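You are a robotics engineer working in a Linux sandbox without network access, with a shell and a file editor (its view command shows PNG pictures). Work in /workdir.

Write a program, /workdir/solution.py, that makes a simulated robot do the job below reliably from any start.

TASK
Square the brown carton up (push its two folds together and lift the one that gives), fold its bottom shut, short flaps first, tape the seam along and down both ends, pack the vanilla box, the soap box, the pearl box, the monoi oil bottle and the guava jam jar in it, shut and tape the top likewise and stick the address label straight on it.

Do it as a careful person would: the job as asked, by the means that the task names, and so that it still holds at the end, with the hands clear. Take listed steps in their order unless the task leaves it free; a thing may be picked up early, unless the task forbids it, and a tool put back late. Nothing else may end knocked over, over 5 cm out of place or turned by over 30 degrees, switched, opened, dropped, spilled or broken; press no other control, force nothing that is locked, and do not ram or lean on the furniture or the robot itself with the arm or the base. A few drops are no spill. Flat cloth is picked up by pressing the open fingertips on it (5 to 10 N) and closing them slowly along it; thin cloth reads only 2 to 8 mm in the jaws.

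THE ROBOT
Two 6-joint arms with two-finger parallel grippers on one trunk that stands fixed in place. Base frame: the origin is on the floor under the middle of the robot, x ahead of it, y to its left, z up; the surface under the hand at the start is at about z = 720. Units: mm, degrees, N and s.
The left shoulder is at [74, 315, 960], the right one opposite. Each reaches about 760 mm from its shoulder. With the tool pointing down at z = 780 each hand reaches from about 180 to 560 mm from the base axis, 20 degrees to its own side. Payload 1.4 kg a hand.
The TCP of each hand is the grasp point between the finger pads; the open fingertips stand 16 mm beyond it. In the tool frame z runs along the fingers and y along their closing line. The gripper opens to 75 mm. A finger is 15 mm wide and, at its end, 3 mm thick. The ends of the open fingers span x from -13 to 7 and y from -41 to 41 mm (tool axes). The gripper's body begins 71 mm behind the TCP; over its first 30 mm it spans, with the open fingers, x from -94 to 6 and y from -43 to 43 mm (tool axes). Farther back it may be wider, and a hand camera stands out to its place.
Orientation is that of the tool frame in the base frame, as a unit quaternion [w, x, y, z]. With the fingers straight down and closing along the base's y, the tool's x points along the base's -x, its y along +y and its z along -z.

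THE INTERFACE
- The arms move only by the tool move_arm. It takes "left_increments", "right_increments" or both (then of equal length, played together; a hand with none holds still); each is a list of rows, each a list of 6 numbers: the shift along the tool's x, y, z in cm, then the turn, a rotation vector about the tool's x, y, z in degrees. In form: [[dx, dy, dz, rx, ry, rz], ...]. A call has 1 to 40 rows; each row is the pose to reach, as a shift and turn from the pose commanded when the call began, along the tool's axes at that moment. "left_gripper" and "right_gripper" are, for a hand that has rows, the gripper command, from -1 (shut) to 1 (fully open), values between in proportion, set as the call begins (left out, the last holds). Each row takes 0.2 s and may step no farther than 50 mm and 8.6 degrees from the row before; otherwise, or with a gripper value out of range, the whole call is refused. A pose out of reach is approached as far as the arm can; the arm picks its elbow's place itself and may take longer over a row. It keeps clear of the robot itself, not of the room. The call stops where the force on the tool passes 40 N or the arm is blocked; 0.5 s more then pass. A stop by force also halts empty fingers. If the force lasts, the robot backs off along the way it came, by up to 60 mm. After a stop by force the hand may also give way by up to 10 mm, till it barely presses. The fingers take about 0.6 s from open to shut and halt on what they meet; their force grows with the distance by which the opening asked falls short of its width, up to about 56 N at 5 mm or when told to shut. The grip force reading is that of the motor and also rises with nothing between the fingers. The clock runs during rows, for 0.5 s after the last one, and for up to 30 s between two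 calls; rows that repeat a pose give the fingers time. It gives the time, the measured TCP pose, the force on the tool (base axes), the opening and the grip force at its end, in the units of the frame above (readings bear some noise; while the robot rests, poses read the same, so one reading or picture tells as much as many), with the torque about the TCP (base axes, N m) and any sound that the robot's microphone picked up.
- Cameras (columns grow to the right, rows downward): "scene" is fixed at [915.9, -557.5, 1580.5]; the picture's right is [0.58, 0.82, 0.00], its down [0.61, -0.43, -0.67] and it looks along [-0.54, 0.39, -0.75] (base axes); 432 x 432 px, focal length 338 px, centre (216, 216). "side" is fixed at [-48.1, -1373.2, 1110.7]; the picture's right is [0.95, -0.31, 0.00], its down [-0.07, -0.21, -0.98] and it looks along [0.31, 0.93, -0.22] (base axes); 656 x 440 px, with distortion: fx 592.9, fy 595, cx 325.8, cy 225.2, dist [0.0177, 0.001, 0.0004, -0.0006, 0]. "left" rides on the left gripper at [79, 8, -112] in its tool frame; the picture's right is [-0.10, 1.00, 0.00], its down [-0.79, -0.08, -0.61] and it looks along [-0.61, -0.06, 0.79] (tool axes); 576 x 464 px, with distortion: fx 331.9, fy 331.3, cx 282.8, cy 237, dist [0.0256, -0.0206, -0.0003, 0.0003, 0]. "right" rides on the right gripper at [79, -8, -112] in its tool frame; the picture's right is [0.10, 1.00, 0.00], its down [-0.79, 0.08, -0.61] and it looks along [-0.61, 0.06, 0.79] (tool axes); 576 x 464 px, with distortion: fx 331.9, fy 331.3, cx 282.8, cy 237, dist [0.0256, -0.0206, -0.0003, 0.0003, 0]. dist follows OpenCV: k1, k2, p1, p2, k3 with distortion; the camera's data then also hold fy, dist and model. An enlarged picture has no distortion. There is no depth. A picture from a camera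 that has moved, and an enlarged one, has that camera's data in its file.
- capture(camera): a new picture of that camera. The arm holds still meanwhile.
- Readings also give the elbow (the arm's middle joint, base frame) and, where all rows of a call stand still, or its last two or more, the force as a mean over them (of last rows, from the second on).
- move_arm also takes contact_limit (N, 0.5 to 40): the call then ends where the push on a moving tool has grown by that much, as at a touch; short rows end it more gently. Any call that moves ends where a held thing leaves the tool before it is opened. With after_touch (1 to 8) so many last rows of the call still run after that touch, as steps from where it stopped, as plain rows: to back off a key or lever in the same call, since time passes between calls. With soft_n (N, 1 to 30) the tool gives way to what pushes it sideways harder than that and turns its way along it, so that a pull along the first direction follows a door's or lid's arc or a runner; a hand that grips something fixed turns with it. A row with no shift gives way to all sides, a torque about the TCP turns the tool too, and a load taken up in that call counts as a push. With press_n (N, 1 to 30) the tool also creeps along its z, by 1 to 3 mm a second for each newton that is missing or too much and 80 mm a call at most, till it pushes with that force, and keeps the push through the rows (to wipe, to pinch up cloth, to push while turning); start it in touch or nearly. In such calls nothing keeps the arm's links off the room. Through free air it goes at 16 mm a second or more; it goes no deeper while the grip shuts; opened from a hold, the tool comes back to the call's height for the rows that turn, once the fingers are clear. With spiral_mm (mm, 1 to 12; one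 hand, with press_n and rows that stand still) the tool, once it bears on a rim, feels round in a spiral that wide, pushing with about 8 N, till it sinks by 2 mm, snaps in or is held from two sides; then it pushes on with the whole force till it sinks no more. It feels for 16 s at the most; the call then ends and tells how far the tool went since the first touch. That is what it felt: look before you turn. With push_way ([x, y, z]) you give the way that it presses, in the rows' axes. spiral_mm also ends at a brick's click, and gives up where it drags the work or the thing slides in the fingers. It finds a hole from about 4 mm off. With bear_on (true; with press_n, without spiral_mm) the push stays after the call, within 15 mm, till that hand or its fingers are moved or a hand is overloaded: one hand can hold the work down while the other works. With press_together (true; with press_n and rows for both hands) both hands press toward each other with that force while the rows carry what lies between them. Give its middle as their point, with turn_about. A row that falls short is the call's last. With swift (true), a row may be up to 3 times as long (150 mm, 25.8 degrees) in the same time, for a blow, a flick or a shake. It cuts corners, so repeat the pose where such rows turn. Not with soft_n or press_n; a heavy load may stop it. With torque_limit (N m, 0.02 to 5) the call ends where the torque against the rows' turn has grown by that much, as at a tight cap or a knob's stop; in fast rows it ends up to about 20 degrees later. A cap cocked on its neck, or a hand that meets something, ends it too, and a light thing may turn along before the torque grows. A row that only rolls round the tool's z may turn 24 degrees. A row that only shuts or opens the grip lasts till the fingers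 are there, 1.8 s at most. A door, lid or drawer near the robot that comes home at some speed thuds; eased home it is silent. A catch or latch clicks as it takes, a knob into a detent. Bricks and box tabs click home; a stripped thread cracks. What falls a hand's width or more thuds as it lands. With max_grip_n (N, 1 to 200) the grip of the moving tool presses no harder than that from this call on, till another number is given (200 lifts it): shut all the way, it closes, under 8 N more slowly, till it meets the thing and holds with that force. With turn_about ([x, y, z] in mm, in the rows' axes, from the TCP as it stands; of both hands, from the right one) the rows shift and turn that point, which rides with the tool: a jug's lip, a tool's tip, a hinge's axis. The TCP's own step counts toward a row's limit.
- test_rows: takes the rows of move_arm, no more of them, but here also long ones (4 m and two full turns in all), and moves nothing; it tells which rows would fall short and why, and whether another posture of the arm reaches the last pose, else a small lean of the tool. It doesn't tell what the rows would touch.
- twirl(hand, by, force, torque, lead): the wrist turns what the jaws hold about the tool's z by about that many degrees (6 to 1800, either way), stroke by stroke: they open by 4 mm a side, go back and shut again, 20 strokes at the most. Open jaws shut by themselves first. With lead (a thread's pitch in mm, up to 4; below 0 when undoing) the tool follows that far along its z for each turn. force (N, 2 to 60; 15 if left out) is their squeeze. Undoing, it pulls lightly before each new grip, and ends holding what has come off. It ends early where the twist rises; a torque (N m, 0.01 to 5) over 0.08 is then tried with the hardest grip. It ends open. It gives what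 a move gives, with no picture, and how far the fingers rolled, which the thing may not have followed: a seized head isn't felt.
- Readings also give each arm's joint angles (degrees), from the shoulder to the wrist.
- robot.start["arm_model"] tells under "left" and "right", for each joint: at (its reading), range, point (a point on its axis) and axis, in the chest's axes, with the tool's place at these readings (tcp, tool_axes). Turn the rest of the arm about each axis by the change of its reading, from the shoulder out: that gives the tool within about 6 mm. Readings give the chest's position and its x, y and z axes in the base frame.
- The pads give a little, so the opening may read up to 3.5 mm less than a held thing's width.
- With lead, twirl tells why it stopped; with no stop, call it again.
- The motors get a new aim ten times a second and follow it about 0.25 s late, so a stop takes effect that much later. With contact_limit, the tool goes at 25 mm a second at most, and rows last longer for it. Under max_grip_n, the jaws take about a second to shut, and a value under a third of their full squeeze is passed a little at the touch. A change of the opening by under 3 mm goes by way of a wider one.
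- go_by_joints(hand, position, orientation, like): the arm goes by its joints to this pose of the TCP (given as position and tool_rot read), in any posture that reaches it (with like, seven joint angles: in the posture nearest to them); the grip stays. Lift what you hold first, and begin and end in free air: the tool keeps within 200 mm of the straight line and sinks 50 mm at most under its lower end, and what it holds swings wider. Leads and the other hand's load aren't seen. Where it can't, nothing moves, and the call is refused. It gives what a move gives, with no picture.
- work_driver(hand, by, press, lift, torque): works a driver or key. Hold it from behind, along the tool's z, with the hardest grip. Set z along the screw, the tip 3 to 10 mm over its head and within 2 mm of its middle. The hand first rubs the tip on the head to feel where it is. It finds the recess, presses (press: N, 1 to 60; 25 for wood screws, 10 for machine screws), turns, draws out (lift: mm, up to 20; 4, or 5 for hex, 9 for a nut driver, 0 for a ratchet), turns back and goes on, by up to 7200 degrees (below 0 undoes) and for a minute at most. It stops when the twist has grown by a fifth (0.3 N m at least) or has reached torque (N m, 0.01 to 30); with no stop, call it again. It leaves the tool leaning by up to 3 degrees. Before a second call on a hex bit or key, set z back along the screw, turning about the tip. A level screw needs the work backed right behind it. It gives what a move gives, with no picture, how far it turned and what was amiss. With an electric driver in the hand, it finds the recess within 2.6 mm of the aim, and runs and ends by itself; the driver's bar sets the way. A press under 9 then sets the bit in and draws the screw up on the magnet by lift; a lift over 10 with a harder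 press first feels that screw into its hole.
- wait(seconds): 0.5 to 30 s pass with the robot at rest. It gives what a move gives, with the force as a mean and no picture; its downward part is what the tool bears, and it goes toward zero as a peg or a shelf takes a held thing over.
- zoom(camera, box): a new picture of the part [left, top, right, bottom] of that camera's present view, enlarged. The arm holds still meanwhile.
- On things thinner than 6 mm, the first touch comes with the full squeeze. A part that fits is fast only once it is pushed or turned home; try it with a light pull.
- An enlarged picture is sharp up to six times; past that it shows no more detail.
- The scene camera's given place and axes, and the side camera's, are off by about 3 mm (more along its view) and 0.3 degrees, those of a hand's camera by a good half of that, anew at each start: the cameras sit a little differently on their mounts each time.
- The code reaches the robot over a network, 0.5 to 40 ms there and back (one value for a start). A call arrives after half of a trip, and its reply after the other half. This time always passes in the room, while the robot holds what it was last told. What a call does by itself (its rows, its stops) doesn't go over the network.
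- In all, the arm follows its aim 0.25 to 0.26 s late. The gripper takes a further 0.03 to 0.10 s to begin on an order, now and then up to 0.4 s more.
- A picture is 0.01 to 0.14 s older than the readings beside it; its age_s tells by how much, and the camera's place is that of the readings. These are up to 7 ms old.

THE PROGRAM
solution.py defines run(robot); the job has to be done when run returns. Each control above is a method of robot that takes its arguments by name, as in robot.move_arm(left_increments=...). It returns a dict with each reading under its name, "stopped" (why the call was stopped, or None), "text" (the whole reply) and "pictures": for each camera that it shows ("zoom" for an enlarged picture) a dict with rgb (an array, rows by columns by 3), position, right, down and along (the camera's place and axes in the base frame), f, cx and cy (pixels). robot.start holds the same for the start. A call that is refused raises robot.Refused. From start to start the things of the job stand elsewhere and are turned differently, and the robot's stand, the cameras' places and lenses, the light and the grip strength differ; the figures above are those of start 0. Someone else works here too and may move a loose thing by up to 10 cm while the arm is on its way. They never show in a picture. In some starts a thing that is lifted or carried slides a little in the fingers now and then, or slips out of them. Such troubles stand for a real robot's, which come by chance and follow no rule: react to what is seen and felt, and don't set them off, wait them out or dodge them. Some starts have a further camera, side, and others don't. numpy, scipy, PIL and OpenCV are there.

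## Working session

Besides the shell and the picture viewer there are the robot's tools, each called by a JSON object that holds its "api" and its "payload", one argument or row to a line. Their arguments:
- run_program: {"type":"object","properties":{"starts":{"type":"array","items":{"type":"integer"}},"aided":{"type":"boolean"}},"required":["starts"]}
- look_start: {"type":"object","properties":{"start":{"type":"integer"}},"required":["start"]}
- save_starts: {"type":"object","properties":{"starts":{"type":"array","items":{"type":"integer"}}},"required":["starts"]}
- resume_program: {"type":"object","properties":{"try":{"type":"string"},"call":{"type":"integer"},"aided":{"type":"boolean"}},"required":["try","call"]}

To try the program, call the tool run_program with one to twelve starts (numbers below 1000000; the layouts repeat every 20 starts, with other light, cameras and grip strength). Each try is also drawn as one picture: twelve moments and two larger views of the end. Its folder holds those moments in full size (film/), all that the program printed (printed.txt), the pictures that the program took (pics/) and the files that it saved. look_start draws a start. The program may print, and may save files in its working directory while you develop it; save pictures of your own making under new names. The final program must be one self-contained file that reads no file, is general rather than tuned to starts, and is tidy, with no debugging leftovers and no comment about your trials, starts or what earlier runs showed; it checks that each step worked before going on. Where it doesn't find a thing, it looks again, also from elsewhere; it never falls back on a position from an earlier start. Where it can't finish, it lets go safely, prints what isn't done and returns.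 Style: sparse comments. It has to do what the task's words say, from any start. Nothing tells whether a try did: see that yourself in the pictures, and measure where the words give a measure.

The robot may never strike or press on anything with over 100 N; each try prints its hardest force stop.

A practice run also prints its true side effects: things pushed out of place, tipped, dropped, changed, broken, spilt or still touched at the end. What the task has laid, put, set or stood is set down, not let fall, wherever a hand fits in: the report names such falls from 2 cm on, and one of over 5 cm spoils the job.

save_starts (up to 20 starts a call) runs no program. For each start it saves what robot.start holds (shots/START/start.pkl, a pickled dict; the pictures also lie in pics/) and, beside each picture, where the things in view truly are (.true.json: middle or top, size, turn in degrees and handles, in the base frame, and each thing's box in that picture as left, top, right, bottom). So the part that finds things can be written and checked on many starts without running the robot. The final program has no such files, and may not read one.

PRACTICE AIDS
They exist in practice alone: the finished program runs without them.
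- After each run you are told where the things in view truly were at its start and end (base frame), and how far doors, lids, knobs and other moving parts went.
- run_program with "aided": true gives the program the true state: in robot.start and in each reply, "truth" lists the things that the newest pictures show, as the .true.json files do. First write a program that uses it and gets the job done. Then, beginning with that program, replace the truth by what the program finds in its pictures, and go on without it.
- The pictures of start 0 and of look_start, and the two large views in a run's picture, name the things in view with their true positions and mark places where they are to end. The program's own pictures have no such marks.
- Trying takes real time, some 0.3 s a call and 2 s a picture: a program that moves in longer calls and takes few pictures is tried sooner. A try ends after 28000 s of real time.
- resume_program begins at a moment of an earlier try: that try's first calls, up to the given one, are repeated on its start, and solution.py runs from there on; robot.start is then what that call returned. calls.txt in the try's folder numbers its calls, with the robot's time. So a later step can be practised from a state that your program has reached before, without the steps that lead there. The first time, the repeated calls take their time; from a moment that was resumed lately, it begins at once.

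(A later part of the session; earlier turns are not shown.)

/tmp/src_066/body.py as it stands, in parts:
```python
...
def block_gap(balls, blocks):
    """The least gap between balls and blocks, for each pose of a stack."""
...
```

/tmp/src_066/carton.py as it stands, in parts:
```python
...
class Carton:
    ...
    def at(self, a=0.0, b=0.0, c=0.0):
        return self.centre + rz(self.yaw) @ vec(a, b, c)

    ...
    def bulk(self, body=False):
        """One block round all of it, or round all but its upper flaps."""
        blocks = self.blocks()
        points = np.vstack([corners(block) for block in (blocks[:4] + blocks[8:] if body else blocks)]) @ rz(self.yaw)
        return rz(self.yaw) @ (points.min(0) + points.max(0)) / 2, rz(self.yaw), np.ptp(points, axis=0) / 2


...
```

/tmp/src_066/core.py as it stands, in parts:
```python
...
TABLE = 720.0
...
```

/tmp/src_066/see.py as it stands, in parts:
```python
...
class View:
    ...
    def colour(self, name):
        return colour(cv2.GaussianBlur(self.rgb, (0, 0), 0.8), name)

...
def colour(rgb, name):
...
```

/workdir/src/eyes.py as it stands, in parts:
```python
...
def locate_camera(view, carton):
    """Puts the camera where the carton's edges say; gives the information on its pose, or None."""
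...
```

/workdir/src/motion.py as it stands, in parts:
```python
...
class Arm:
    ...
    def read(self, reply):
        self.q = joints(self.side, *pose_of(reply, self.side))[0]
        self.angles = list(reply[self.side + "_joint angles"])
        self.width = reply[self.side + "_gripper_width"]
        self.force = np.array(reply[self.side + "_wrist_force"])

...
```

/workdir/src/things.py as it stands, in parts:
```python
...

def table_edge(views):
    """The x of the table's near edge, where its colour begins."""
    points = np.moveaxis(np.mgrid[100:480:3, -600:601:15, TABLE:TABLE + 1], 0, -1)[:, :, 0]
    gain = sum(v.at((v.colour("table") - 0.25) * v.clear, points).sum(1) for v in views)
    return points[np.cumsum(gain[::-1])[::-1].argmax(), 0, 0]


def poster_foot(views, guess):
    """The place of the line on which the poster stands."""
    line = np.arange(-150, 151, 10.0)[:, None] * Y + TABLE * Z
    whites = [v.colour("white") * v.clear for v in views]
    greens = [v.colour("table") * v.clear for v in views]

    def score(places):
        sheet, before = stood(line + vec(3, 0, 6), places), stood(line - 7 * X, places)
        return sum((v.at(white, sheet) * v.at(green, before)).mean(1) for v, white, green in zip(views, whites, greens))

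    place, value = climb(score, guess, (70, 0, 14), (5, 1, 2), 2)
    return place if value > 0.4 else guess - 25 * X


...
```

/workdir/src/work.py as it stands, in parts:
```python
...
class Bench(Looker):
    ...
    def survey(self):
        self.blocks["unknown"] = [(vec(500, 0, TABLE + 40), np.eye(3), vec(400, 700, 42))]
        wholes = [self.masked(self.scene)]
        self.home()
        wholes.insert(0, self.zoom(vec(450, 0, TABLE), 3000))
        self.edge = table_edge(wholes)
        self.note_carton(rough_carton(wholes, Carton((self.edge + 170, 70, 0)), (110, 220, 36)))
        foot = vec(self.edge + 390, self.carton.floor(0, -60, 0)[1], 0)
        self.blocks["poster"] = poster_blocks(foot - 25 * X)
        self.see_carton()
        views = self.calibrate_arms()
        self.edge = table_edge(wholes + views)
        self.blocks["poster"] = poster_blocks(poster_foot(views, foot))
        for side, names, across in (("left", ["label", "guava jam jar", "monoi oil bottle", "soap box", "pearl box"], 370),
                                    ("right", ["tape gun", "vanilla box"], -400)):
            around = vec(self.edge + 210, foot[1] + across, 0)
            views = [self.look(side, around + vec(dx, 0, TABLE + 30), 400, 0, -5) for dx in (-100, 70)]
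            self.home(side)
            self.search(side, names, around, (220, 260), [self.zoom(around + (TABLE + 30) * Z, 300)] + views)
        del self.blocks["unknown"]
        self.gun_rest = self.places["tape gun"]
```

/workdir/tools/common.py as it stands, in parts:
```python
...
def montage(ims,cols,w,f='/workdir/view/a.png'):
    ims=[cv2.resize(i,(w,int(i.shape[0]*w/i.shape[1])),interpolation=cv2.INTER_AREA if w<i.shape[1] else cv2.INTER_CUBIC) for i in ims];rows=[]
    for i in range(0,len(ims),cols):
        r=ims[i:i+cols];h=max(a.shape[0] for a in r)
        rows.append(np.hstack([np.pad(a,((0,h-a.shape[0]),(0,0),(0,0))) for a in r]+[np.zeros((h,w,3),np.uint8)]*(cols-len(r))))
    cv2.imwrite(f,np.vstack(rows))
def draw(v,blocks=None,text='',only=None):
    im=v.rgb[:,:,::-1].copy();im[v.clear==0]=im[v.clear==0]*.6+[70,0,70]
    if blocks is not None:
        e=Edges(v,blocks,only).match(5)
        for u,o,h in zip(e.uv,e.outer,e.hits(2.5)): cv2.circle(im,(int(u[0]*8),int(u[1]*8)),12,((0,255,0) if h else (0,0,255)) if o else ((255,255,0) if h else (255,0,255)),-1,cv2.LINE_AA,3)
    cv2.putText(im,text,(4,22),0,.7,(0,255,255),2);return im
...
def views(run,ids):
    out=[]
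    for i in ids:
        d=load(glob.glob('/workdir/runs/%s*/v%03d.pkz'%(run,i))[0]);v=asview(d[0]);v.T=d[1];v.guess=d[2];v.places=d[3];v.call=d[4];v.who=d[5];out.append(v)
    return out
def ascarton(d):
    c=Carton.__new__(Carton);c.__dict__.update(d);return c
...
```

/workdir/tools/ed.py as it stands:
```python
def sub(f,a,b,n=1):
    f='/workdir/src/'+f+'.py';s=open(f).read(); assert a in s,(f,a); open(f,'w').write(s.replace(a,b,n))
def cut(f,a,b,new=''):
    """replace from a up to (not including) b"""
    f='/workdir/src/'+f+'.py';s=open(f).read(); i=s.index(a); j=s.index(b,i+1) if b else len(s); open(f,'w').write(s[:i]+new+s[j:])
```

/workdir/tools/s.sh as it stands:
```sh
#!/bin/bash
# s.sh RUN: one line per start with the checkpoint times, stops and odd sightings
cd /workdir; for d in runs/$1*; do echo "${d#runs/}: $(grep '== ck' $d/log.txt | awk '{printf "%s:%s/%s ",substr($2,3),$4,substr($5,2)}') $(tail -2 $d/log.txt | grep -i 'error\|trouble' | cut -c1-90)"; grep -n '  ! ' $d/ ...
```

{"api": "run_program", "payload": {
  "starts": [66,71,75,62,63],
  "aided": true
}}

```text
start 66: the program ran to its end; ended at 1126 s after 639 calls; force stops 0; side effects: none; picture: runs/076_start66/film.png
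truly, at the start (base frame, mm): brown carton middle [456.0, 64.0, 722.0], turned -88.0 degrees; vanilla box middle [457.0, -503.0, 733.0], turned -61.0 degrees; brown carton inside top [407.0, 62.0, 808.0], turned -88.0 degrees; soap box middle [443.0, 496.0, 734.0], turned 4.0 degrees; pearl box middle [569.0, 336.0, 737.0], turned 176.0 degrees; monoi oil bottle middle [448.0, 268.0, 759.0], turned 7.0 degrees; guava jam jar middle [355.0, 304.0, 753.0], turned -82.0 degrees; address label middle [668.0, 336.0, 795.0], turned -94.0 degrees; brown carton back bottom flap middle [363.0, -109.0, 732.0], turned to 0.0 degrees (shut 90.0, open 0.0); brown carton right bottom flap middle [368.0, -144.0, 725.0], turned to -0.0 degrees (shut 90.0, open 0.0); brown carton front bottom flap middle [358.0, 61.0, 722.0], turned to 0.0 degrees (shut 90.0, open 0.0); brown carton left bottom flap middle [360.0, 96.0, 729.0], turned to 0.0 degrees (shut 90.0, open 0.0); brown carton back wall middle [462.0, -106.0, 732.0], turned to 178.0 degrees (shut 90.0, open 0.0); brown carton right wall middle [463.0, -141.0, 725.0], turned to 2.0 degrees (shut 90.0, open 0.0); brown carton left wall middle [455.0, 99.0, 729.0], turned to 2.0 degrees (shut 90.0, open 0.0); brown carton back top flap middle [561.0, -103.0, 732.0], turned to 0.0 degrees (shut 90.0, open 0.0)
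truly, at the end (base frame, mm): brown carton middle [463.0, -165.0, 777.0], turned -176.0 degrees; vanilla box middle [404.0, -34.0, 740.0], turned -178.0 degrees; brown carton inside top [458.0, -79.0, 728.0], turned -176.0 degrees; soap box middle [530.0, -29.0, 741.0], turned 2.0 degrees; pearl box middle [535.0, -97.0, 745.0], turned -176.0 degrees; monoi oil bottle middle [446.0, -115.0, 762.0], turned 14.0 degrees; guava jam jar middle [467.0, -74.0, 756.0], turned -81.0 degrees; address label middle [466.0, -36.0, 835.0], turned -88.0 degrees; blue tape gun middle [500.0, -301.0, 749.0], turned 6.0 degrees
truly, parts that move: brown carton back bottom flap turns from 90 (shut) to 0 (open) degrees: 0 at the start, 0 to 90.3 on the way, 90 at the end; brown carton right bottom flap turns from 90 (shut) to 0 (open) degrees: -0 at the start, -0 to 148.8 on the way, 89.7 at the end; brown carton front bottom flap turns from 90 (shut) to 0 (open) degrees: 0 at the start, -2.7 to 90.3 on the way, 90 at the end; brown carton left bottom flap turns from 90 (shut) to 0 (open) degrees: 0 at the start, 0 to 147 on the way, 89.7 at the end; brown carton back wall turns from 90 (shut) to 0 (open) degrees: 178 at the start, 45 to 178 on the way, 92.2 at the end; brown carton right wall turns from 90 (shut) to 0 (open) degrees: 2 at the start, 2 to 135 on the way, 87.8 at the end; brown carton left wall turns from 90 (shut) to 0 (open) degrees: 2 at the start, 2 to 94.2 on the way, 87.8 at the end; brown carton back top flap turns from 90 (shut) to 0 (open) degrees: 0 at the start, -1.1 to 90.3 on the way, 90.3 at the end

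start 71: the program ran to its end; ended at 717 s after 437 calls; force stops 0; side effects: gift jam was dropped, not set down; guava jam jar was let fall 10 cm into its place; picture: runs/076_start71/film.png
truly, at the start (base frame, mm): brown carton middle [377.0, 29.0, 722.0], turned -94.0 degrees; vanilla box middle [484.0, -526.0, 733.0], turned -48.0 degrees; brown carton inside top [328.0, 33.0, 808.0], turned -94.0 degrees; soap box middle [467.0, 229.0, 734.0], turned -14.0 degrees; pearl box middle [507.0, 386.0, 737.0], turned -12.0 degrees; monoi oil bottle middle [431.0, 461.0, 759.0], turned 40.0 degrees; guava jam jar middle [286.0, 310.0, 753.0], turned 147.0 degrees; address label middle [602.0, 300.0, 795.0], turned -75.0 degrees; brown carton left bottom flap middle [285.0, 71.0, 729.0], turned to 0.0 degrees (shut 90.0, open 0.0); brown carton left wall middle [380.0, 64.0, 729.0], turned to 2.0 degrees (shut 90.0, open 0.0); brown carton front bottom flap middle [279.0, 36.0, 722.0], turned to 0.0 degrees (shut 90.0, open 0.0); blue tape gun middle [515.0, -370.0, 749.0], turned 6.0 degrees; brown carton left top flap middle [475.0, 57.0, 729.0], turned to 0.0 degrees (shut 90.0, open 0.0); brown carton right wall middle [362.0, -176.0, 725.0], turned to 2.0 degrees (shut 90.0, open 0.0); brown carton right bottom flap middle [268.0, -168.0, 725.0], turned to -0.0 degrees (shut 90.0, open 0.0); brown carton front top flap middle [476.0, 22.0, 722.0], turned to 0.0 degrees (shut 90.0, open 0.0)
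truly, at the end (base frame, mm): brown carton middle [371.0, 14.0, 777.0], turned 149.0 degrees; vanilla box middle [400.0, 151.0, 740.0], turned 146.0 degrees; brown carton inside top [416.0, 88.0, 728.0], turned 149.0 degrees; soap box middle [488.0, 91.0, 741.0], turned -32.0 degrees; pearl box middle [467.0, 27.0, 745.0], turned -30.0 degrees; monoi oil bottle middle [392.0, 60.0, 763.0], turned -15.0 degrees; guava jam jar middle [337.0, 358.0, 743.0], turned 149.0 degrees; address label middle [602.0, 300.0, 795.0], turned -75.0 degrees; brown carton right top flap middle [310.0, 153.0, 872.0], turned to -0.0 degrees (shut 90.0, open 0.0); brown carton right wall middle [311.0, 153.0, 777.0], turned to 88.6 degrees (shut 90.0, open 0.0); brown carton back top flap middle [458.0, 164.0, 876.0], turned to 1.0 degrees (shut 90.0, open 0.0); blue tape gun middle [510.0, -369.0, 749.0], turned 5.0 degrees
truly, parts that move: brown carton left bottom flap turns from 90 (shut) to 0 (open) degrees: 0 at the start, 0 to 149.2 on the way, 89.8 at the end; brown carton left wall turns from 90 (shut) to 0 (open) degrees: 2 at the start, 2 to 96 on the way, 88.6 at the end; brown carton front bottom flap turns from 90 (shut) to 0 (open) degrees: 0 at the start, -2.7 to 90.3 on the way, 90.1 at the end; brown carton left top flap turns from 90 (shut) to 0 (open) degrees: 0 at the start, -3.8 to 1.3 on the way, -1.1 at the end; brown carton right wall turns from 90 (shut) to 0 (open) degrees: 2 at the start, 2 to 135 on the way, 88.6 at the end; brown carton right bottom flap turns from 90 (shut) to 0 (open) degrees: -0 at the start, -0 to 147.9 on the way, 89.8 at the end; brown carton front top flap turns from 90 (shut) to 0 (open) degrees: 0 at the start, -0.9 to 4.6 on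 the way, -0.3 at the end; brown carton back bottom flap turns from 90 (shut) to 0 (open) degrees: 0 at the start, 0 to 90.3 on the way, 90 at the end
   ~~~~~~~~~~~^^^^^^^^^^^^^^^^^^^^^^^^^^^^^^^^^^^^^^^^
  File "solution.py", line 1333, in search
    raise Trouble("not to be found: " + ", ".join(names))
sol.Trouble: not to be found: guava jam jar

start 75: the program ran to its end; ended at 1093 s after 590 calls; force stops 0; side effects: none; picture: runs/076_start75/film.png
truly, at the start (base frame, mm): brown carton middle [347.0, 112.0, 722.0], turned -82.0 degrees; vanilla box middle [510.0, -451.0, 733.0], turned -13.0 degrees; brown carton inside top [298.0, 105.0, 808.0], turned -82.0 degrees; soap box middle [366.0, 527.0, 734.0], turned -6.0 degrees; pearl box middle [442.0, 397.0, 737.0], turned 23.0 degrees; monoi oil bottle middle [514.0, 269.0, 759.0], turned 136.0 degrees; guava jam jar middle [309.0, 413.0, 753.0], turned 110.0 degrees; address label middle [588.0, 422.0, 795.0], turned -82.0 degrees; brown carton back bottom flap middle [274.0, -70.0, 732.0], turned to 0.0 degrees (shut 90.0, open 0.0); brown carton front bottom flap middle [249.0, 98.0, 722.0], turned to 0.0 degrees (shut 90.0, open 0.0); brown carton back wall middle [372.0, -56.0, 732.0], turned to 178.0 degrees (shut 90.0, open 0.0); brown carton left bottom flap middle [248.0, 133.0, 729.0], turned to 0.0 degrees (shut 90.0, open 0.0); brown carton left wall middle [342.0, 147.0, 729.0], turned to 2.0 degrees (shut 90.0, open 0.0); brown carton back top flap middle [469.0, -42.0, 732.0], turned to 0.0 degrees (shut 90.0, open 0.0); brown carton front top flap middle [445.0, 126.0, 722.0], turned to 0.0 degrees (shut 90.0, open 0.0); brown carton left top flap middle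 [436.0, 161.0, 729.0], turned to 0.0 degrees (shut 90.0, open 0.0)
truly, at the end (base frame, mm): brown carton middle [417.0, -128.0, 777.0], turned -163.0 degrees; vanilla box middle [338.0, -16.0, 740.0], turned -163.0 degrees; brown carton inside top [392.0, -45.0, 728.0], turned -163.0 degrees; soap box middle [451.0, 14.0, 741.0], turned 16.0 degrees; pearl box middle [468.0, -48.0, 745.0], turned 19.0 degrees; monoi oil bottle middle [398.0, -84.0, 762.0], turned 155.0 degrees; guava jam jar middle [400.0, -42.0, 756.0], turned 97.0 degrees; address label middle [379.0, -15.0, 836.0], turned -79.0 degrees; blue tape gun middle [433.0, -250.0, 749.0], turned 7.0 degrees; red tea towel middle [405.0, -769.0, 744.0]
truly, parts that move: brown carton back bottom flap turns from 90 (shut) to 0 (open) degrees: 0 at the start, -2.2 to 90.3 on the way, 90 at the end; brown carton front bottom flap turns from 90 (shut) to 0 (open) degrees: 0 at the start, -3 to 90.3 on the way, 90 at the end; brown carton back wall turns from 90 (shut) to 0 (open) degrees: 178 at the start, 45 to 178 on the way, 92.2 at the end; brown carton left bottom flap turns from 90 (shut) to 0 (open) degrees: 0 at the start, 0 to 151.2 on the way, 89.7 at the end; brown carton left wall turns from 90 (shut) to 0 (open) degrees: 2 at the start, 2 to 135 on the way, 87.8 at the end; brown carton back top flap turns from 90 (shut) to 0 (open) degrees: 0 at the start, -0.8 to 90.3 on the way, 90.3 at the end; brown carton front top flap turns from 90 (shut) to 0 (open) degrees: 0 at the start, -0.9 to 90.3 on the way, 90.1 at the end; brown carton left top flap turns from 90 (shut) to 0 (open) degrees: 0 at the start, 0 to 140.3 on the way, 90 at the end

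start 62: the program ran to its end; ended at 126 s after 58 calls; force stops 0; side effects: none; picture: runs/076_start62/film.png
truly, at the start (base frame, mm): brown carton middle [361.0, 122.0, 722.0], turned -76.0 degrees; vanilla box middle [586.0, -456.0, 733.0], turned -177.0 degrees; brown carton inside top [312.0, 110.0, 808.0], turned -76.0 degrees; soap box middle [335.0, 559.0, 734.0], turned 159.0 degrees; pearl box middle [273.0, 361.0, 737.0], turned 83.0 degrees; monoi oil bottle middle [260.0, 434.0, 759.0], turned 38.0 degrees; guava jam jar middle [436.0, 321.0, 753.0], turned -180.0 degrees; address label middle [533.0, 423.0, 795.0], turned -99.0 degrees; brown carton back bottom flap middle [305.0, -67.0, 732.0], turned to 0.0 degrees (shut 90.0, open 0.0); brown carton front bottom flap middle [265.0, 98.0, 722.0], turned to 0.0 degrees (shut 90.0, open 0.0); brown carton back wall middle [401.0, -43.0, 732.0], turned to 178.0 degrees (shut 90.0, open 0.0); brown carton left bottom flap middle [260.0, 133.0, 729.0], turned to 0.0 degrees (shut 90.0, open 0.0); brown carton left wall middle [352.0, 156.0, 729.0], turned to 2.0 degrees (shut 90.0, open 0.0); brown carton left top flap middle [444.0, 179.0, 729.0], turned to 0.0 degrees (shut 90.0, open 0.0); brown carton back top flap middle [497.0, -19.0, 732.0], turned to 0.0 degrees (shut 90.0, open 0.0); brown carton right top flap middle [502.0, -54.0, 725.0], turned to -0.0 degrees (shut 90.0, open 0.0)
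truly, at the end (base frame, mm): brown carton middle [361.0, 122.0, 722.0], turned -76.0 degrees; vanilla box middle [586.0, -456.0, 733.0], turned -177.0 degrees; brown carton inside top [312.0, 110.0, 808.0], turned -76.0 degrees; soap box middle [335.0, 559.0, 734.0], turned 159.0 degrees; pearl box middle [273.0, 361.0, 737.0], turned 83.0 degrees; monoi oil bottle middle [260.0, 434.0, 759.0], turned 38.0 degrees; guava jam jar middle [436.0, 321.0, 753.0], turned -180.0 degrees; address label middle [533.0, 423.0, 795.0], turned -99.0 degrees; blue tape gun middle [413.0, -269.0, 749.0], turned 2.0 degrees; red tea towel middle [405.0, -769.0, 744.0]
truly, parts that move: brown carton back bottom flap turns from 90 (shut) to 0 (open) degrees: 0 at the start, 0 to 0 on the way, 0 at the end; brown carton front bottom flap turns from 90 (shut) to 0 (open) degrees: 0 at the start, 0 to 0 on the way, 0 at the end; brown carton back wall turns from 90 (shut) to 0 (open) degrees: 178 at the start, 178 to 178 on the way, 178 at the end; brown carton left bottom flap turns from 90 (shut) to 0 (open) degrees: 0 at the start, 0 to 0 on the way, 0 at the end; brown carton left wall turns from 90 (shut) to 0 (open) degrees: 2 at the start, 2 to 2 on the way, 2 at the end; brown carton left top flap turns from 90 (shut) to 0 (open) degrees: 0 at the start, 0 to 0 on the way, 0 at the end; brown carton back top flap turns from 90 (shut) to 0 (open) degrees: 0 at the start, 0 to 0 on the way, 0 at the end; brown carton right top flap turns from 90 (shut) to 0 (open) degrees: -0 at the start, -0 to -0 on the way, -0 at the end
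^^^^^^^^
  File "solution.py", line 1333, in search
    raise Trouble("not to be found: " + ", ".join(names))
sol.Trouble: not to be found: label, guava jam jar, monoi oil bottle, soap box, pearl box

start 63: the program ran to its end; ended at 582 s after 313 calls; force stops 0; side effects: none; picture: runs/076_start63/film.png
truly, at the start (base frame, mm): brown carton middle [491.0, 6.0, 722.0], turned -87.0 degrees; vanilla box middle [696.0, -559.0, 733.0], turned -4.0 degrees; brown carton inside top [442.0, 4.0, 808.0], turned -87.0 degrees; soap box middle [597.0, 310.0, 734.0], turned 3.0 degrees; pearl box middle [504.0, 431.0, 737.0], turned -10.0 degrees; monoi oil bottle middle [561.0, 198.0, 759.0], turned -173.0 degrees; guava jam jar middle [427.0, 403.0, 753.0], turned -156.0 degrees; address label middle [700.0, 337.0, 795.0], turned -106.0 degrees; brown carton back bottom flap middle [400.0, -168.0, 732.0], turned to 0.0 degrees (shut 90.0, open 0.0); brown carton right bottom flap middle [406.0, -203.0, 725.0], turned to -0.0 degrees (shut 90.0, open 0.0); brown carton front bottom flap middle [393.0, 2.0, 722.0], turned to 0.0 degrees (shut 90.0, open 0.0); brown carton left bottom flap middle [395.0, 37.0, 729.0], turned to 0.0 degrees (shut 90.0, open 0.0); brown carton back wall middle [499.0, -163.0, 732.0], turned to 178.0 degrees (shut 90.0, open 0.0); brown carton right wall middle [500.0, -199.0, 725.0], turned to 2.0 degrees (shut 90.0, open 0.0); brown carton left wall middle [490.0, 41.0, 729.0], turned to 2.0 degrees (shut 90.0, open 0.0); brown carton back top flap middle [598.0, -159.0, 732.0], turned to 0.0 degrees (shut 90.0, open 0.0)
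truly, at the end (base frame, mm): brown carton middle [469.0, 46.0, 777.0], turned 8.0 degrees; vanilla box middle [772.0, -616.0, 733.0], turned -5.0 degrees; brown carton inside top [482.0, -39.0, 728.0], turned 8.0 degrees; soap box middle [597.0, 310.0, 734.0], turned 3.0 degrees; pearl box middle [504.0, 431.0, 737.0], turned -10.0 degrees; monoi oil bottle middle [561.0, 198.0, 759.0], turned -173.0 degrees; guava jam jar middle [427.0, 403.0, 753.0], turned -156.0 degrees; address label middle [700.0, 337.0, 795.0], turned -106.0 degrees
truly, parts that move: brown carton back bottom flap turns from 90 (shut) to 0 (open) degrees: 0 at the start, 0 to 90.3 on the way, 90 at the end; brown carton right bottom flap turns from 90 (shut) to 0 (open) degrees: -0 at the start, -0 to 145.5 on the way, 90 at the end; brown carton front bottom flap turns from 90 (shut) to 0 (open) degrees: 0 at the start, -3.4 to 90.3 on the way, 90.2 at the end; brown carton left bottom flap turns from 90 (shut) to 0 (open) degrees: 0 at the start, 0 to 150.6 on the way, 90 at the end; brown carton back wall turns from 90 (shut) to 0 (open) degrees: 178 at the start, 45 to 178 on the way, 92.3 at the end; brown carton right wall turns from 90 (shut) to 0 (open) degrees: 2 at the start, 2 to 135 on the way, 87.7 at the end; brown carton left wall turns from 90 (shut) to 0 (open) degrees: 2 at the start, 2 to 93.4 on the way, 87.7 at the end; brown carton back top flap turns from 90 (shut) to 0 (open) degrees: 0 at the start, 0 to 1.7 on the way, 0.4 at the end
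^^^^^^^^^^^^^^^^^^^^^^^^^^^^^^^^^^^^^^^^^^^^^^^^^^^^^^^^
  File "solution.py", line 1333, in search
    raise Trouble("not to be found: " + ", ".join(names))
sol.Trouble: not to be found: vanilla box
```

```bash
cd /workdir; tools/s.sh 076 170 6
```

```text
076_start62:  
076_start63: 01:54/85 02:85/159 03:105/186 04:129/238 05:160/301 06:247/458 07:272/506  
72:  SAW v31 95/97 lying [ 496.1 -111.5    4.5] w94 1,0,-1,1 1,0,0,2 off 10 
242:  SAW v57 92 legs [ 470.5 -114.7    6. ] w92 90,90,90,90 0,2,2,1 off 12 
076_start66: 01:58/97 02:105/196 03:134/240 04:158/293 05:172/319 06:264/489 07:291/545 08:432/741 09:446/756 10:470/808 11:502/888 12:585/1038 13:585/1038 14:639/1125  
87:  SAW v40 100/100/84/84 lying [487.5 -30.8   3. ] w93 0,0,1,8 -1,-2,2,2 off 100 
114:  SAW v47 92/87 legs [394.   -1.   89.7] w92 -1,-1,-1,0 0,-1,1,1 off 100 
252:  SAW v65 100 legs [ 425.3 -134.4    1. ] w93 90,90,90,90 0,2,2,-1 off 10 
278:  SAW v71 73/65/74/75 upright [413.6 -40.9  -0.3] w89 0,-1,-1,0 90,90,90,90 off 10 
485:  SAW v122 55/55/58/51/47/51/90 upright [413.3   5.  -87.4] w88 -1,86,2,90 90,90,90,90 off 100 
076_start71: 01:48/81 02:79/157 03:101/185 04:126/237 05:141/264 06:224/421 07:249/468  
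3:  ! 1.5 ['head pan, tilt: [-0.3, 60.9]']
5:  ! 3.3 ['head pan, tilt: [-0.3, 60.9]']
8:  ! 8.1 ['head pan, tilt: [-0.3, 60.9]']
10:  ! 11.1 ['head pan, tilt: [-0.3, 60.9]']
12:  ! 16.0 ['head pan, tilt: [-0.3, 60.9]']
14:  ! 18.5 ['head pan, tilt: [-0.3, 60.9]']
622:  SAW v76 97 upright [415.   89.6 -30.9] w89 -2,-1,2,-1 90,90,90,90 off 21 
076_start75: 01:50/98 02:81/172 03:111/224 04:136/280 05:149/308 06:234/475 07:259/526 08:394/719 09:408/735 10:433/788 11:458/840 12:542/1000 13:542/1000 14:590/1093  
95:  SAW v36 91/96 legs [393.7   2.1 102.3] w96 0,-1,-1,2 3,-2,0,1 off 100 
133:  SAW v46 91 legs [379.6 -72.7   3.8] w92 -3,91,4,88 0,3,0,0 off 13 
```

```bash
cd /workdir; grep -v '^m' runs/076_start62/log.txt | cut -c1-170 | head -30; ls runs/076_start62/ | tr '\n' ' '; cat tools/m.py; sed -n 1,200p tools/common.py | cut -c1-200 | head -70
```

```text
05:30:01
== 0 survey
  SAW v2 93 lying [359.1 105.8  13.9] w2 0,0,0,0 0,0,0,0 off 4 
  SAW v18 94 lying [359.1 105.6  14. ] w2 0,0,0,0 0,0,0,0 off 0 
  find label [896.6 458.1 -88.8] 0.09 v[21, 19, 20]
  find guava jam jar [634.9 201.3   0. ] 0.14 v[21, 19, 20]
  find monoi oil bottle [688. 418.   0.] 0.00 v[21, 19, 20]
  find soap box [688. 418.   0.] 0.00 v[21, 19, 20]
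  find pearl box [836.9 511.5 -14.1] 0.24 v[21, 19, 20]
  find label [896.6 458.4 -88.8] 0.09 v[20, 22]
  find guava jam jar [633.9 201.2   0. ] 0.15 v[20, 22]
  find monoi oil bottle [688. 418.   0.] 0.00 v[20, 22]
  find soap box [688. 418.   0.] 0.00 v[20, 22]
  find pearl box [836.8 512.1  -9.6] 0.23 v[20, 22]
  find label [824.5 646.1 -50.4] 0.11 v[22, 23]
  find guava jam jar [628.6 202.6   0. ] 0.13 v[22, 23]
  find monoi oil bottle [688. 418.   0.] 0.00 v[22, 23]
  find soap box [688. 418.   0.] 0.00 v[22, 23]
  find pearl box [834.6 509.  -25.6] 0.23 v[22, 23]
  find label [902.9 443.    1.2] 0.13 v[23, 24]
  find guava jam jar [642.3 194.3   0. ] 0.20 v[23, 24]
  find monoi oil bottle [688. 418.   0.] 0.00 v[23, 24]
  find soap box [506.2 676.5   2.3] 0.21 v[23, 24]
  find pearl box [808.8 520.6 -33.3] 0.16 v[23, 24]
  find label [883.  475.4  91.8] 0.14 v[24, 25]
  find guava jam jar [643.5 197.5   0. ] 0.17 v[24, 25]
  find monoi oil bottle [688. 418.   0.] 0.00 v[24, 25]
  find soap box [506.2 676.5   2.3] 0.21 v[24, 25]
  find pearl box [810.1 523.4 -37.6] 0.16 v[24, 25]
  find label [630.5 247.5 169.9] 0.17 v[25, 26]
calls.txt film film.png log.txt pics printed.txt solution.py v001.pkz v002.pkz v003.pkz v004.pkz v005.pkz v006.pkz v007.pkz v008.pkz v009.pkz v010.pkz v011.pkz v012.pkz v013.pkz v014.pkz v015.pkz v016.pkz v017.pkz v018.pkz v019.pkz v020.pkz v021.pkz v022.pkz v023.pkz v024.pkz v025.pkz v026.pkz v027.pkz #!/usr/bin/env python3
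"""montage: m.py RUN(or 'last') pattern cols width [slice]"""
import sys,glob,cv2,numpy as np,os
run=sys.argv[1]
run=sorted(glob.glob('/workdir/runs/*'))[-1] if run=='last' else sorted(glob.glob(f'/workdir/runs/{run}*'))[-1]
fs=[]
for pat in sys.argv[2].split(','): fs+=sorted(glob.glob(f'{run}/{pat}'))
fs=[f for f in fs if f.endswith(('.png','.jpg'))]
cols=int(sys.argv[3]);w=int(sys.argv[4])
if len(sys.argv)>5: fs=eval('fs['+sys.argv[5]+']') if ':' in sys.argv[5] else [fs[i] for i in eval('['+sys.argv[5]+']')]
ims=[]
if not fs: cv2.imwrite("/workdir/view/a.png",np.zeros((8,8,3),np.uint8));sys.exit("no pictures")
for f in fs:
    im=cv2.imread(f);h=int(im.shape[0]*w/im.shape[1])
    im=cv2.resize(im,(w,h),interpolation=cv2.INTER_AREA if w<im.shape[1] else cv2.INTER_CUBIC)
    cv2.putText(im,os.path.basename(f)[:-4],(3,14),0,0.45,(0,255,255),1);ims.append(im)
rows=[]
for i in range(0,len(ims),cols):
    r=ims[i:i+cols];h=max(a.shape[0] for a in r)
    r=[np.pad(a,((0,h-a.shape[0]),(0,0),(0,0))) for a in r]+[np.zeros((h,w,3),np.uint8)]*(cols-len(r))
    rows.append(np.hstack(r))
cv2.imwrite('/workdir/view/a.png',np.vstack(rows));print(run,len(fs),np.vstack(rows).shape)
import pickle,json,glob,sys,os,zlib,time
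for _f in 'core body motion see carton eyes things work fold tape pack job'.split():
    if os.path.exists(f'/workdir/src/{_f}.py'): exec(compile(open(f'/workdir/src/{_f}.py').read(),_f+'.py','exec'))
STEPS=[s for _,ss in STAGES for s in ss]
np.set_printoptions(precision=1,suppress=True,linewidth=200)
def start(s): return pickle.load(open(f'/workdir/shots/{s}/start.pkl','rb'))
def truth(s):
    T={}
    for c in ['scene','left','right','side']:
        f=f'/workdir/shots/{s}/pics/000_{c}.true.json'
        if os.path.exists(f):
            for t in json.load(open(f))['things']: T.setdefault(t['name'],t)
    return T
def flat(T):
    if 'brown carton' in T: t=T['brown carton'];return vec(*t['centre'][:2],t['yaw']+90)
    t=T['brown carton back wall'];a=t['axis'];yaw=np.degrees(np.arctan2(-a[1],-a[0]))
    return vec(*(vec(*t['centre'])+rz(yaw)@vec(0,170,-10))[:2],yaw)
def load(f): return pickle.loads(zlib.decompress(open(f,'rb').read()))
def asview(d):
    v=View.__new__(View);v.__dict__.update(d);v.maps={};return v
def montage(ims,cols,w,f='/workdir/view/a.png'):
    ims=[cv2.resize(i,(w,int(i.shape[0]*w/i.shape[1])),interpolation=cv2.INTER_AREA if w<i.shape[1] else cv2.INTER_CUBIC) for i in ims];rows=[]
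    for i in range(0,len(ims),cols):
        r=ims[i:i+cols];h=max(a.shape[0] for a in r)
        rows.append(np.hstack([np.pad(a,((0,h-a.shape[0]),(0,0),(0,0))) for a in r]+[np.zeros((h,w,3),np.uint8)]*(cols-len(r))))
    cv2.imwrite(f,np.vstack(rows))
def draw(v,blocks=None,text='',only=None):
    im=v.rgb[:,:,::-1].copy();im[v.clear==0]=im[v.clear==0]*.6+[70,0,70]
    if blocks is not None:
        e=Edges(v,blocks,only).match(5)
        for u,o,h in zip(e.uv,e.outer,e.hits(2.5)): cv2.circle(im,(int(u[0]*8),int(u[1]*8)),12,((0,255,0) if h else (0,0,255)) if o else ((255,255,0) if h else (255,0,255)),-1,cv2.LINE_AA,3)
    cv2.putText(im,text,(4,22),0,.7,(0,255,255),2);return im
GUNS={0:(424,-371,10),1:(374,-421,10),5:(435,-401,17)}
def trueplace(T,name):
    t=T.get({'label':'address label','tape gun':'blue tape gun'}.get(name,name))
    return None if t is None else vec(*t['centre'][:2],t['yaw']+90*(name=='label'))
def drawthing(im,v,name,place,col=(0,255,255)):
    for sh,pts in KINDS[name].parts: cv2.polylines(im,[cv2.convexHull(np.int32(8*v.project(stood(pts+TABLE*Z,place[None])[0])))],True,col,1,cv2.LINE_AA,3)
def views(run,ids):
    out=[]
    for i in ids:
        d=load(glob.glob('/workdir/runs/%s*/v%03d.pkz'%(run,i))[0]);v=asview(d[0]);v.T=d[1];v.guess=d[2];v.places=d[3];v.call=d[4];v.who=d[5];out.append(v)
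    return out
def ascarton(d):
    c=Carton.__new__(Carton);c.__dict__.update(d);return c
def trueflaps(T,c):
    out=np.full(4,np.nan)
    for n,t in T.items():
        if n.endswith('flap') and t['pivot'][2]>c.centre[2]+20:
            d=vec(*t['pivot'])-c.centre;out[np.argmax([unit(d*[1,1,0])@c.outward(k) for k in range(4)])]=t['now']
    return out
def groups(run):
    V=views(run,sorted(int(f[-7:-4]) for f in glob.glob('/workdir/runs/%s*/v*.pkz'%run)));G=[]
    for v in V:
        if 'see_carton' not in v.who or 'look' in v.who: continue
        if v.name=='scene':G.append([v])
        elif G:G[-1].append(v)
    return G
```

```bash
cd /workdir; cat > /tmp/a.py <<'E'
exec(open('tools/common.py').read())
V=views('076_start62',[1,2,3,4,5,11])
ims=[]
for v in V:
    im=draw(v,None,str(v.id)); ims.append(im)
    if v.id in(1,4): ims.append(cv2.cvtColor(np.uint8(255*v.colour('table')),cv2.COLOR_GRAY2BGR))
    hsv=cv2.cvtColor(np.float32(v.rgb)/255,cv2.COLOR_RGB2HSV)
    pts=np.mgrid[240:560:20,-600:-450:20,720:721].reshape(3,-1).T if v.name=='scene' else np.mgrid[240:560:20,170:240:20,720:721].reshape(3,-1).T
    print(v.id,v.name,v.p,np.median(v.at(hsv,pts),0)*[1,100,100],table_edge([v]))
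montage(ims,4,380)
E
python3 /tmp/a.py
```

```text
1 scene [-176.3 1146.2 1651.4] [33.3 11.1 82.2] 211.0
2 scene [-176.3 1146.2 1651.4] [37.2  7.9 84.7] 100.0
3 scene [-176.3 1146.2 1651.4] [36.7  7.5 84.1] 100.0
4 left [ 247.7  153.1 1011.8] [0. 0. 0.] 235.0
5 left [381.9 341.1 944.4] [34.3 45.5 64.5] 478.0
11 right [ 255.6 -115.8 1014.1] [35.1 48.1 69.6] 478.0
```

View /workdir/view/a.png

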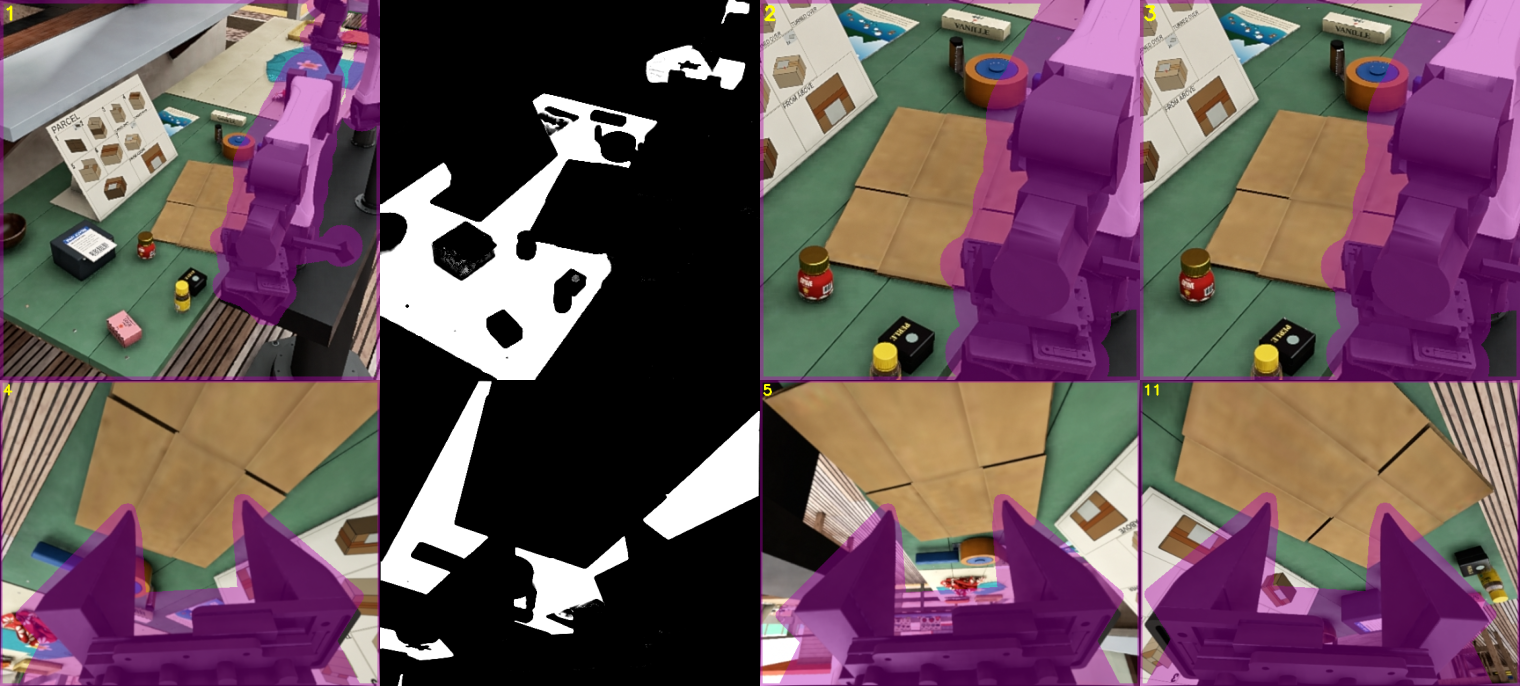

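```bash
cd /workdir; python3 - <<'E'
exec(open('tools/ed.py').read())
cut('things','def table_edge(views):','def poster_foot','''def table_edge(views, covering=None):
    """The x of the table's near edge, where its colour begins; what lies under the covering block tells nothing."""
    points = np.moveaxis(np.mgrid[100:480:3, -500:601:15, TABLE:TABLE + 1, 0:1], 0, -1)[:, :, 0]
    bare = block_gap(points, [covering]) > 12 if covering else 1
    gain = sum((v.at((v.colour("table") - 0.25) * v.clear, points[..., 0, :3]) * bare).sum(1) for v in views)
    return points[np.cumsum(gain[::-1])[::-1].argmax(), 0, 0, 0]


''')
sub('work','table_edge(wholes + views)','table_edge(wholes + views, self.carton.bulk())')
E
cat > /tmp/a.py <<'E'
exec(open('tools/common.py').read())
EDGE=[223,176,224,370,324,218,272,318,368,214,319,210,310,263,222,214,265,278,232,324]
for d in sorted(glob.glob('runs/06[348]_*')+glob.glob('runs/076_*')):
    n=int(d.split('start')[1]);V=views(d[5:],range(1,19));c=ascarton(V[-1].guess)
    hands=[v for v in V if v.name!='scene']
    for v in hands: locate_camera(v,c)
    print(d[5:],EDGE[n%20],table_edge(V[:1]),table_edge(V[:1],c.bulk()),table_edge(V[:1]+hands,c.bulk()),table_edge(hands,c.bulk()))
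E
OMP_NUM_THREADS=1 python3 /tmp/a.py
```

```text
063_start22 224 229.0 229.0 226.0 226.0
063_start24 324 310.0 310.0 316.0 316.0
063_start25 218 220.0 220.0 223.0 223.0
063_start29 214 220.0 220.0 220.0 220.0
064_start21 176 163.0 163.0 175.0 175.0
064_start23 370 370.0 370.0 370.0 373.0
064_start24 324 310.0 310.0 316.0 316.0
064_start27 318 301.0 301.0 316.0 316.0
064_start29 214 220.0 220.0 220.0 220.0
064_start31 210 220.0 220.0 217.0 217.0Traceback (most recent call last):
  File "/tmp/a.py", line 4, in <module>
    n=int(d.split('start')[1]);V=views(d[5:],range(1,19));c=ascarton(V[-1].guess)
                                 ~~~~~^^^^^^^^^^^^^^^^^^^
  File "<string>", line 42, in views
IndexError: list index out of range
```

```bash
cd /workdir; sed -n '/== 7 pack_all/,$p' runs/076_start63/log.txt | cut -c1-150 | head -40; echo; sed -n '/== 7 pack_all/,$p' runs/076_start71/log.txt | grep -v 'head pan' | grep -n '' | tail -62 | cut -c1-170
```

```text
== 7 pack_all
  choose pack_all/bring ['490', '-100', '20'] 13
  choose pack/plan_pack ['46', '0'] -59
  choose pack/restage ['47', '-45', '0'] 21
  choose pack/restage ['415', '-330', '0'] 13
  choose take_good/plan_pick ['-4'] 21
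m273 t510 arrive/travel r e1,1,3 F-5,2,0  guid=930,-430,722,-6,0 red=555,-869,744,0,0
  find vanilla box [ 667.1 -562.5   -4.7] 0.48 v[65]
m275 t511 take_good/pick r e1,-3,3 F-4,2,0  vani=772,-616,733,-5,0
m276 t512 pick/settle r e-1,2,-5 F3,-2,0  
m277 t513 pick/settle r e-1,1,-3 F-1,1,0  
m278 t514 take_good/pick r e4,-1,11 F-4,3,2  
m279 t515 pick/settle r e-1,0,-2 F0,0,0  
m280 t515 pick/settle r e0,-1,-1 F3,-2,-2  
  grip right 0.0
m283 t523 take_good/pick r e-1,2,-11 F3,-2,-1  
  choose pack/plan_pack ['46', '0'] 1
  choose pack/restage ['47', '-25', '0'] 21
  choose pack/restage ['415', '-330', '0'] 13
  choose take_good/plan_pick ['-5'] 21
m284 t524 arrive/travel r e-1,-5,9 F-3,2,0  
  find vanilla box [ 667.1 -562.5   -4.7] 0.00 v[66]
  find vanilla box [ 772.3 -619.7   -4.3] 0.36 v[66, 67]
  choose pack/plan_pack ['46', '0'] -178
  choose pack/restage ['47', '-45', '-15'] -112
  choose pack/restage ['415', '-330', '0'] 13
  choose take_good/plan_pick ['-4'] -112
m287 t529 arrive/travel r e-22,9,6 F-1,0,1  
m289 t532 arrive/travel r e-29,13,-16 F1,-2,-2  
  find vanilla box [ 745.3 -611.6   -6.9] 0.28 v[68]
  find vanilla box [ 663.  -651.6   -0.7] 0.19 v[68, 69]
m292 t537 arrive/travel r e0,1,-7 F5,-2,3  
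  find vanilla box [ 855.1 -648.4  -39.5] 0.11 v[69, 70]
m294 t541 arrive/travel r e-60,25,-48 F0,-1,1  
m296 t545 arrive/travel r e-63,26,-47 F0,-1,0  
  find vanilla box [ 727.2 -682.5   -1. ] 0.11 v[70, 71]
m298 t549 arrive/travel r e4,0,1 F4,-1,2  
  find vanilla box [ 639.8 -682.7   -1.6] 0.11 v[71, 72]
m300 t553 arrive/travel r e-57,24,-41 F-2,0,0  
m302 t557 arrive/travel r e-64,28,-58 F2,-1,-1  

157:  grip left 37.9
158:m397 t670 take_good/pick l e0,-1,-2 F0,1,-3 w37  guav=288,310,793,147,1
159:m398 t671 take_good/pick l e4,1,-2 F-1,0,-2 w37  guav=291,310,853,147,1
160:  choose plan/plan_slot ['0', '12'] 20
161:m401 t676 pack/find_dropped l e-2,0,-1 F-2,1,-3  guav=297,297,753,156,0
162:m402 t677 arrive/travel l e-6,-1,-2 F2,0,2  
163:  find guava jam jar [296.7 298.1   0. ] 0.45 v[83, 84]
164:  choose pack/plan_pack ['7', '0'] 13
165:  choose take_good/plan_pick ['0'] 13
166:m405 t679 arrive/travel l e-5,-3,0 F0,0,1  
167:  find guava jam jar [296.1 299.6  -0.5] 0.44 v[85]
168:m407 t680 take_good/pick l e-7,-2,-2 F0,0,1  
169:m408 t681 pick/settle l e4,0,0 F-2,0,0  
170:m409 t682 pick/settle l e-6,1,0 F0,0,2  
171:m410 t683 take_good/pick l e-4,1,1 F1,0,1  
172:m411 t684 pick/settle l e-2,0,-1 F1,0,1  
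173:m412 t685 pick/settle l e3,0,1 F-1,0,0  
174:  grip left 37.8
175:m414 t688 take_good/pick l e1,0,1 F0,0,-3 w37  guav=296,298,793,156,0
176:m415 t689 take_good/pick l e5,0,1 F-1,0,-1 w32  guav=316,321,758,148,41
177:  choose plan/plan_slot ['0', '12'] 20
178:m418 t693 pack/find_dropped l e-2,-1,-4 F0,0,-2  guav=337,358,743,149,96
179:m419 t694 arrive/travel l e-2,0,-5 F0,-1,0  
180:  find guava jam jar [338.8 160.4   0. ] 0.10 v[86, 87]
181:m422 t696 arrive/travel l e-2,1,-3 F0,0,-1  
182:  find guava jam jar [431.3 256.5   0. ] 0.11 v[87, 88]
183:m424 t699 arrive/travel l e-1,1,-4 F-1,0,0  
184:  find guava jam jar [324.2 367.4   0. ] 0.12 v[88, 89]
185:m426 t702 arrive/travel l e-2,1,-2 F1,1,1  
186:  find guava jam jar [334.1 350.1   0. ] 0.14 v[89, 90]
187:m428 t704 arrive/travel l e0,0,-1 F-2,1,-2  
188:  find guava jam jar [325.1 357.7   0. ] 0.20 v[90, 91]
189:m430 t708 arrive/travel l e-2,1,-3 F1,-1,1  
190:  find guava jam jar [334.3 350.6   0. ] 0.17 v[91, 92]
191:m432 t710 arrive/travel l e0,2,-4 F-2,-1,-2  
192:  find guava jam jar [338.6 372.5   0. ] 0.13 v[92, 93]
193:   raise Slipped("a thing has slipped out of the %s hand" % arm.side)
194:sol.Slipped: a thing has slipped out of the left hand
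195:
196:During handling of the above exception, another exception occurred:
197:
198:Traceback (most recent call last):
199:  File "solution.py", line 2524, in play
200:    name(g) if callable(name) else getattr(g, name)(*args)
201:                                   ~~~~~~~~~~~~~~~~^^^^^^^
202:  File "solution.py", line 2304, in pack_all
203:    self.pack(side, name)
204:    ~~~~~~~~~^^^^^^^^^^^^
205:  File "solution.py", line 2278, in pack
206:    self.find_dropped(side, name)
207:    ~~~~~~~~~~~~~~~~~^^^^^^^^^^^^
208:  File "solution.py", line 1379, in find_dropped
209:    self.search(side, [name], under, (170, 170), views)
210:    ~~~~~~~~~~~^^^^^^^^^^^^^^^^^^^^^^^^^^^^^^^^^^^^^^^^
211:  File "solution.py", line 1333, in search
212:    raise Trouble("not to be found: " + ", ".join(names))
213:sol.Trouble: not to be found: guava jam jar
214:
215:m434 t711 give_up l e-1,1,-3 F-4,0,-1  
216:m435 t713 give_up r e19,-18,-2 F-1,2,-2  
217:m436 t715 home/travel r e-1,0,1 F1,0,1  
218:m437 t717 home/travel l e-1,1,-3 F1,2,1  
```

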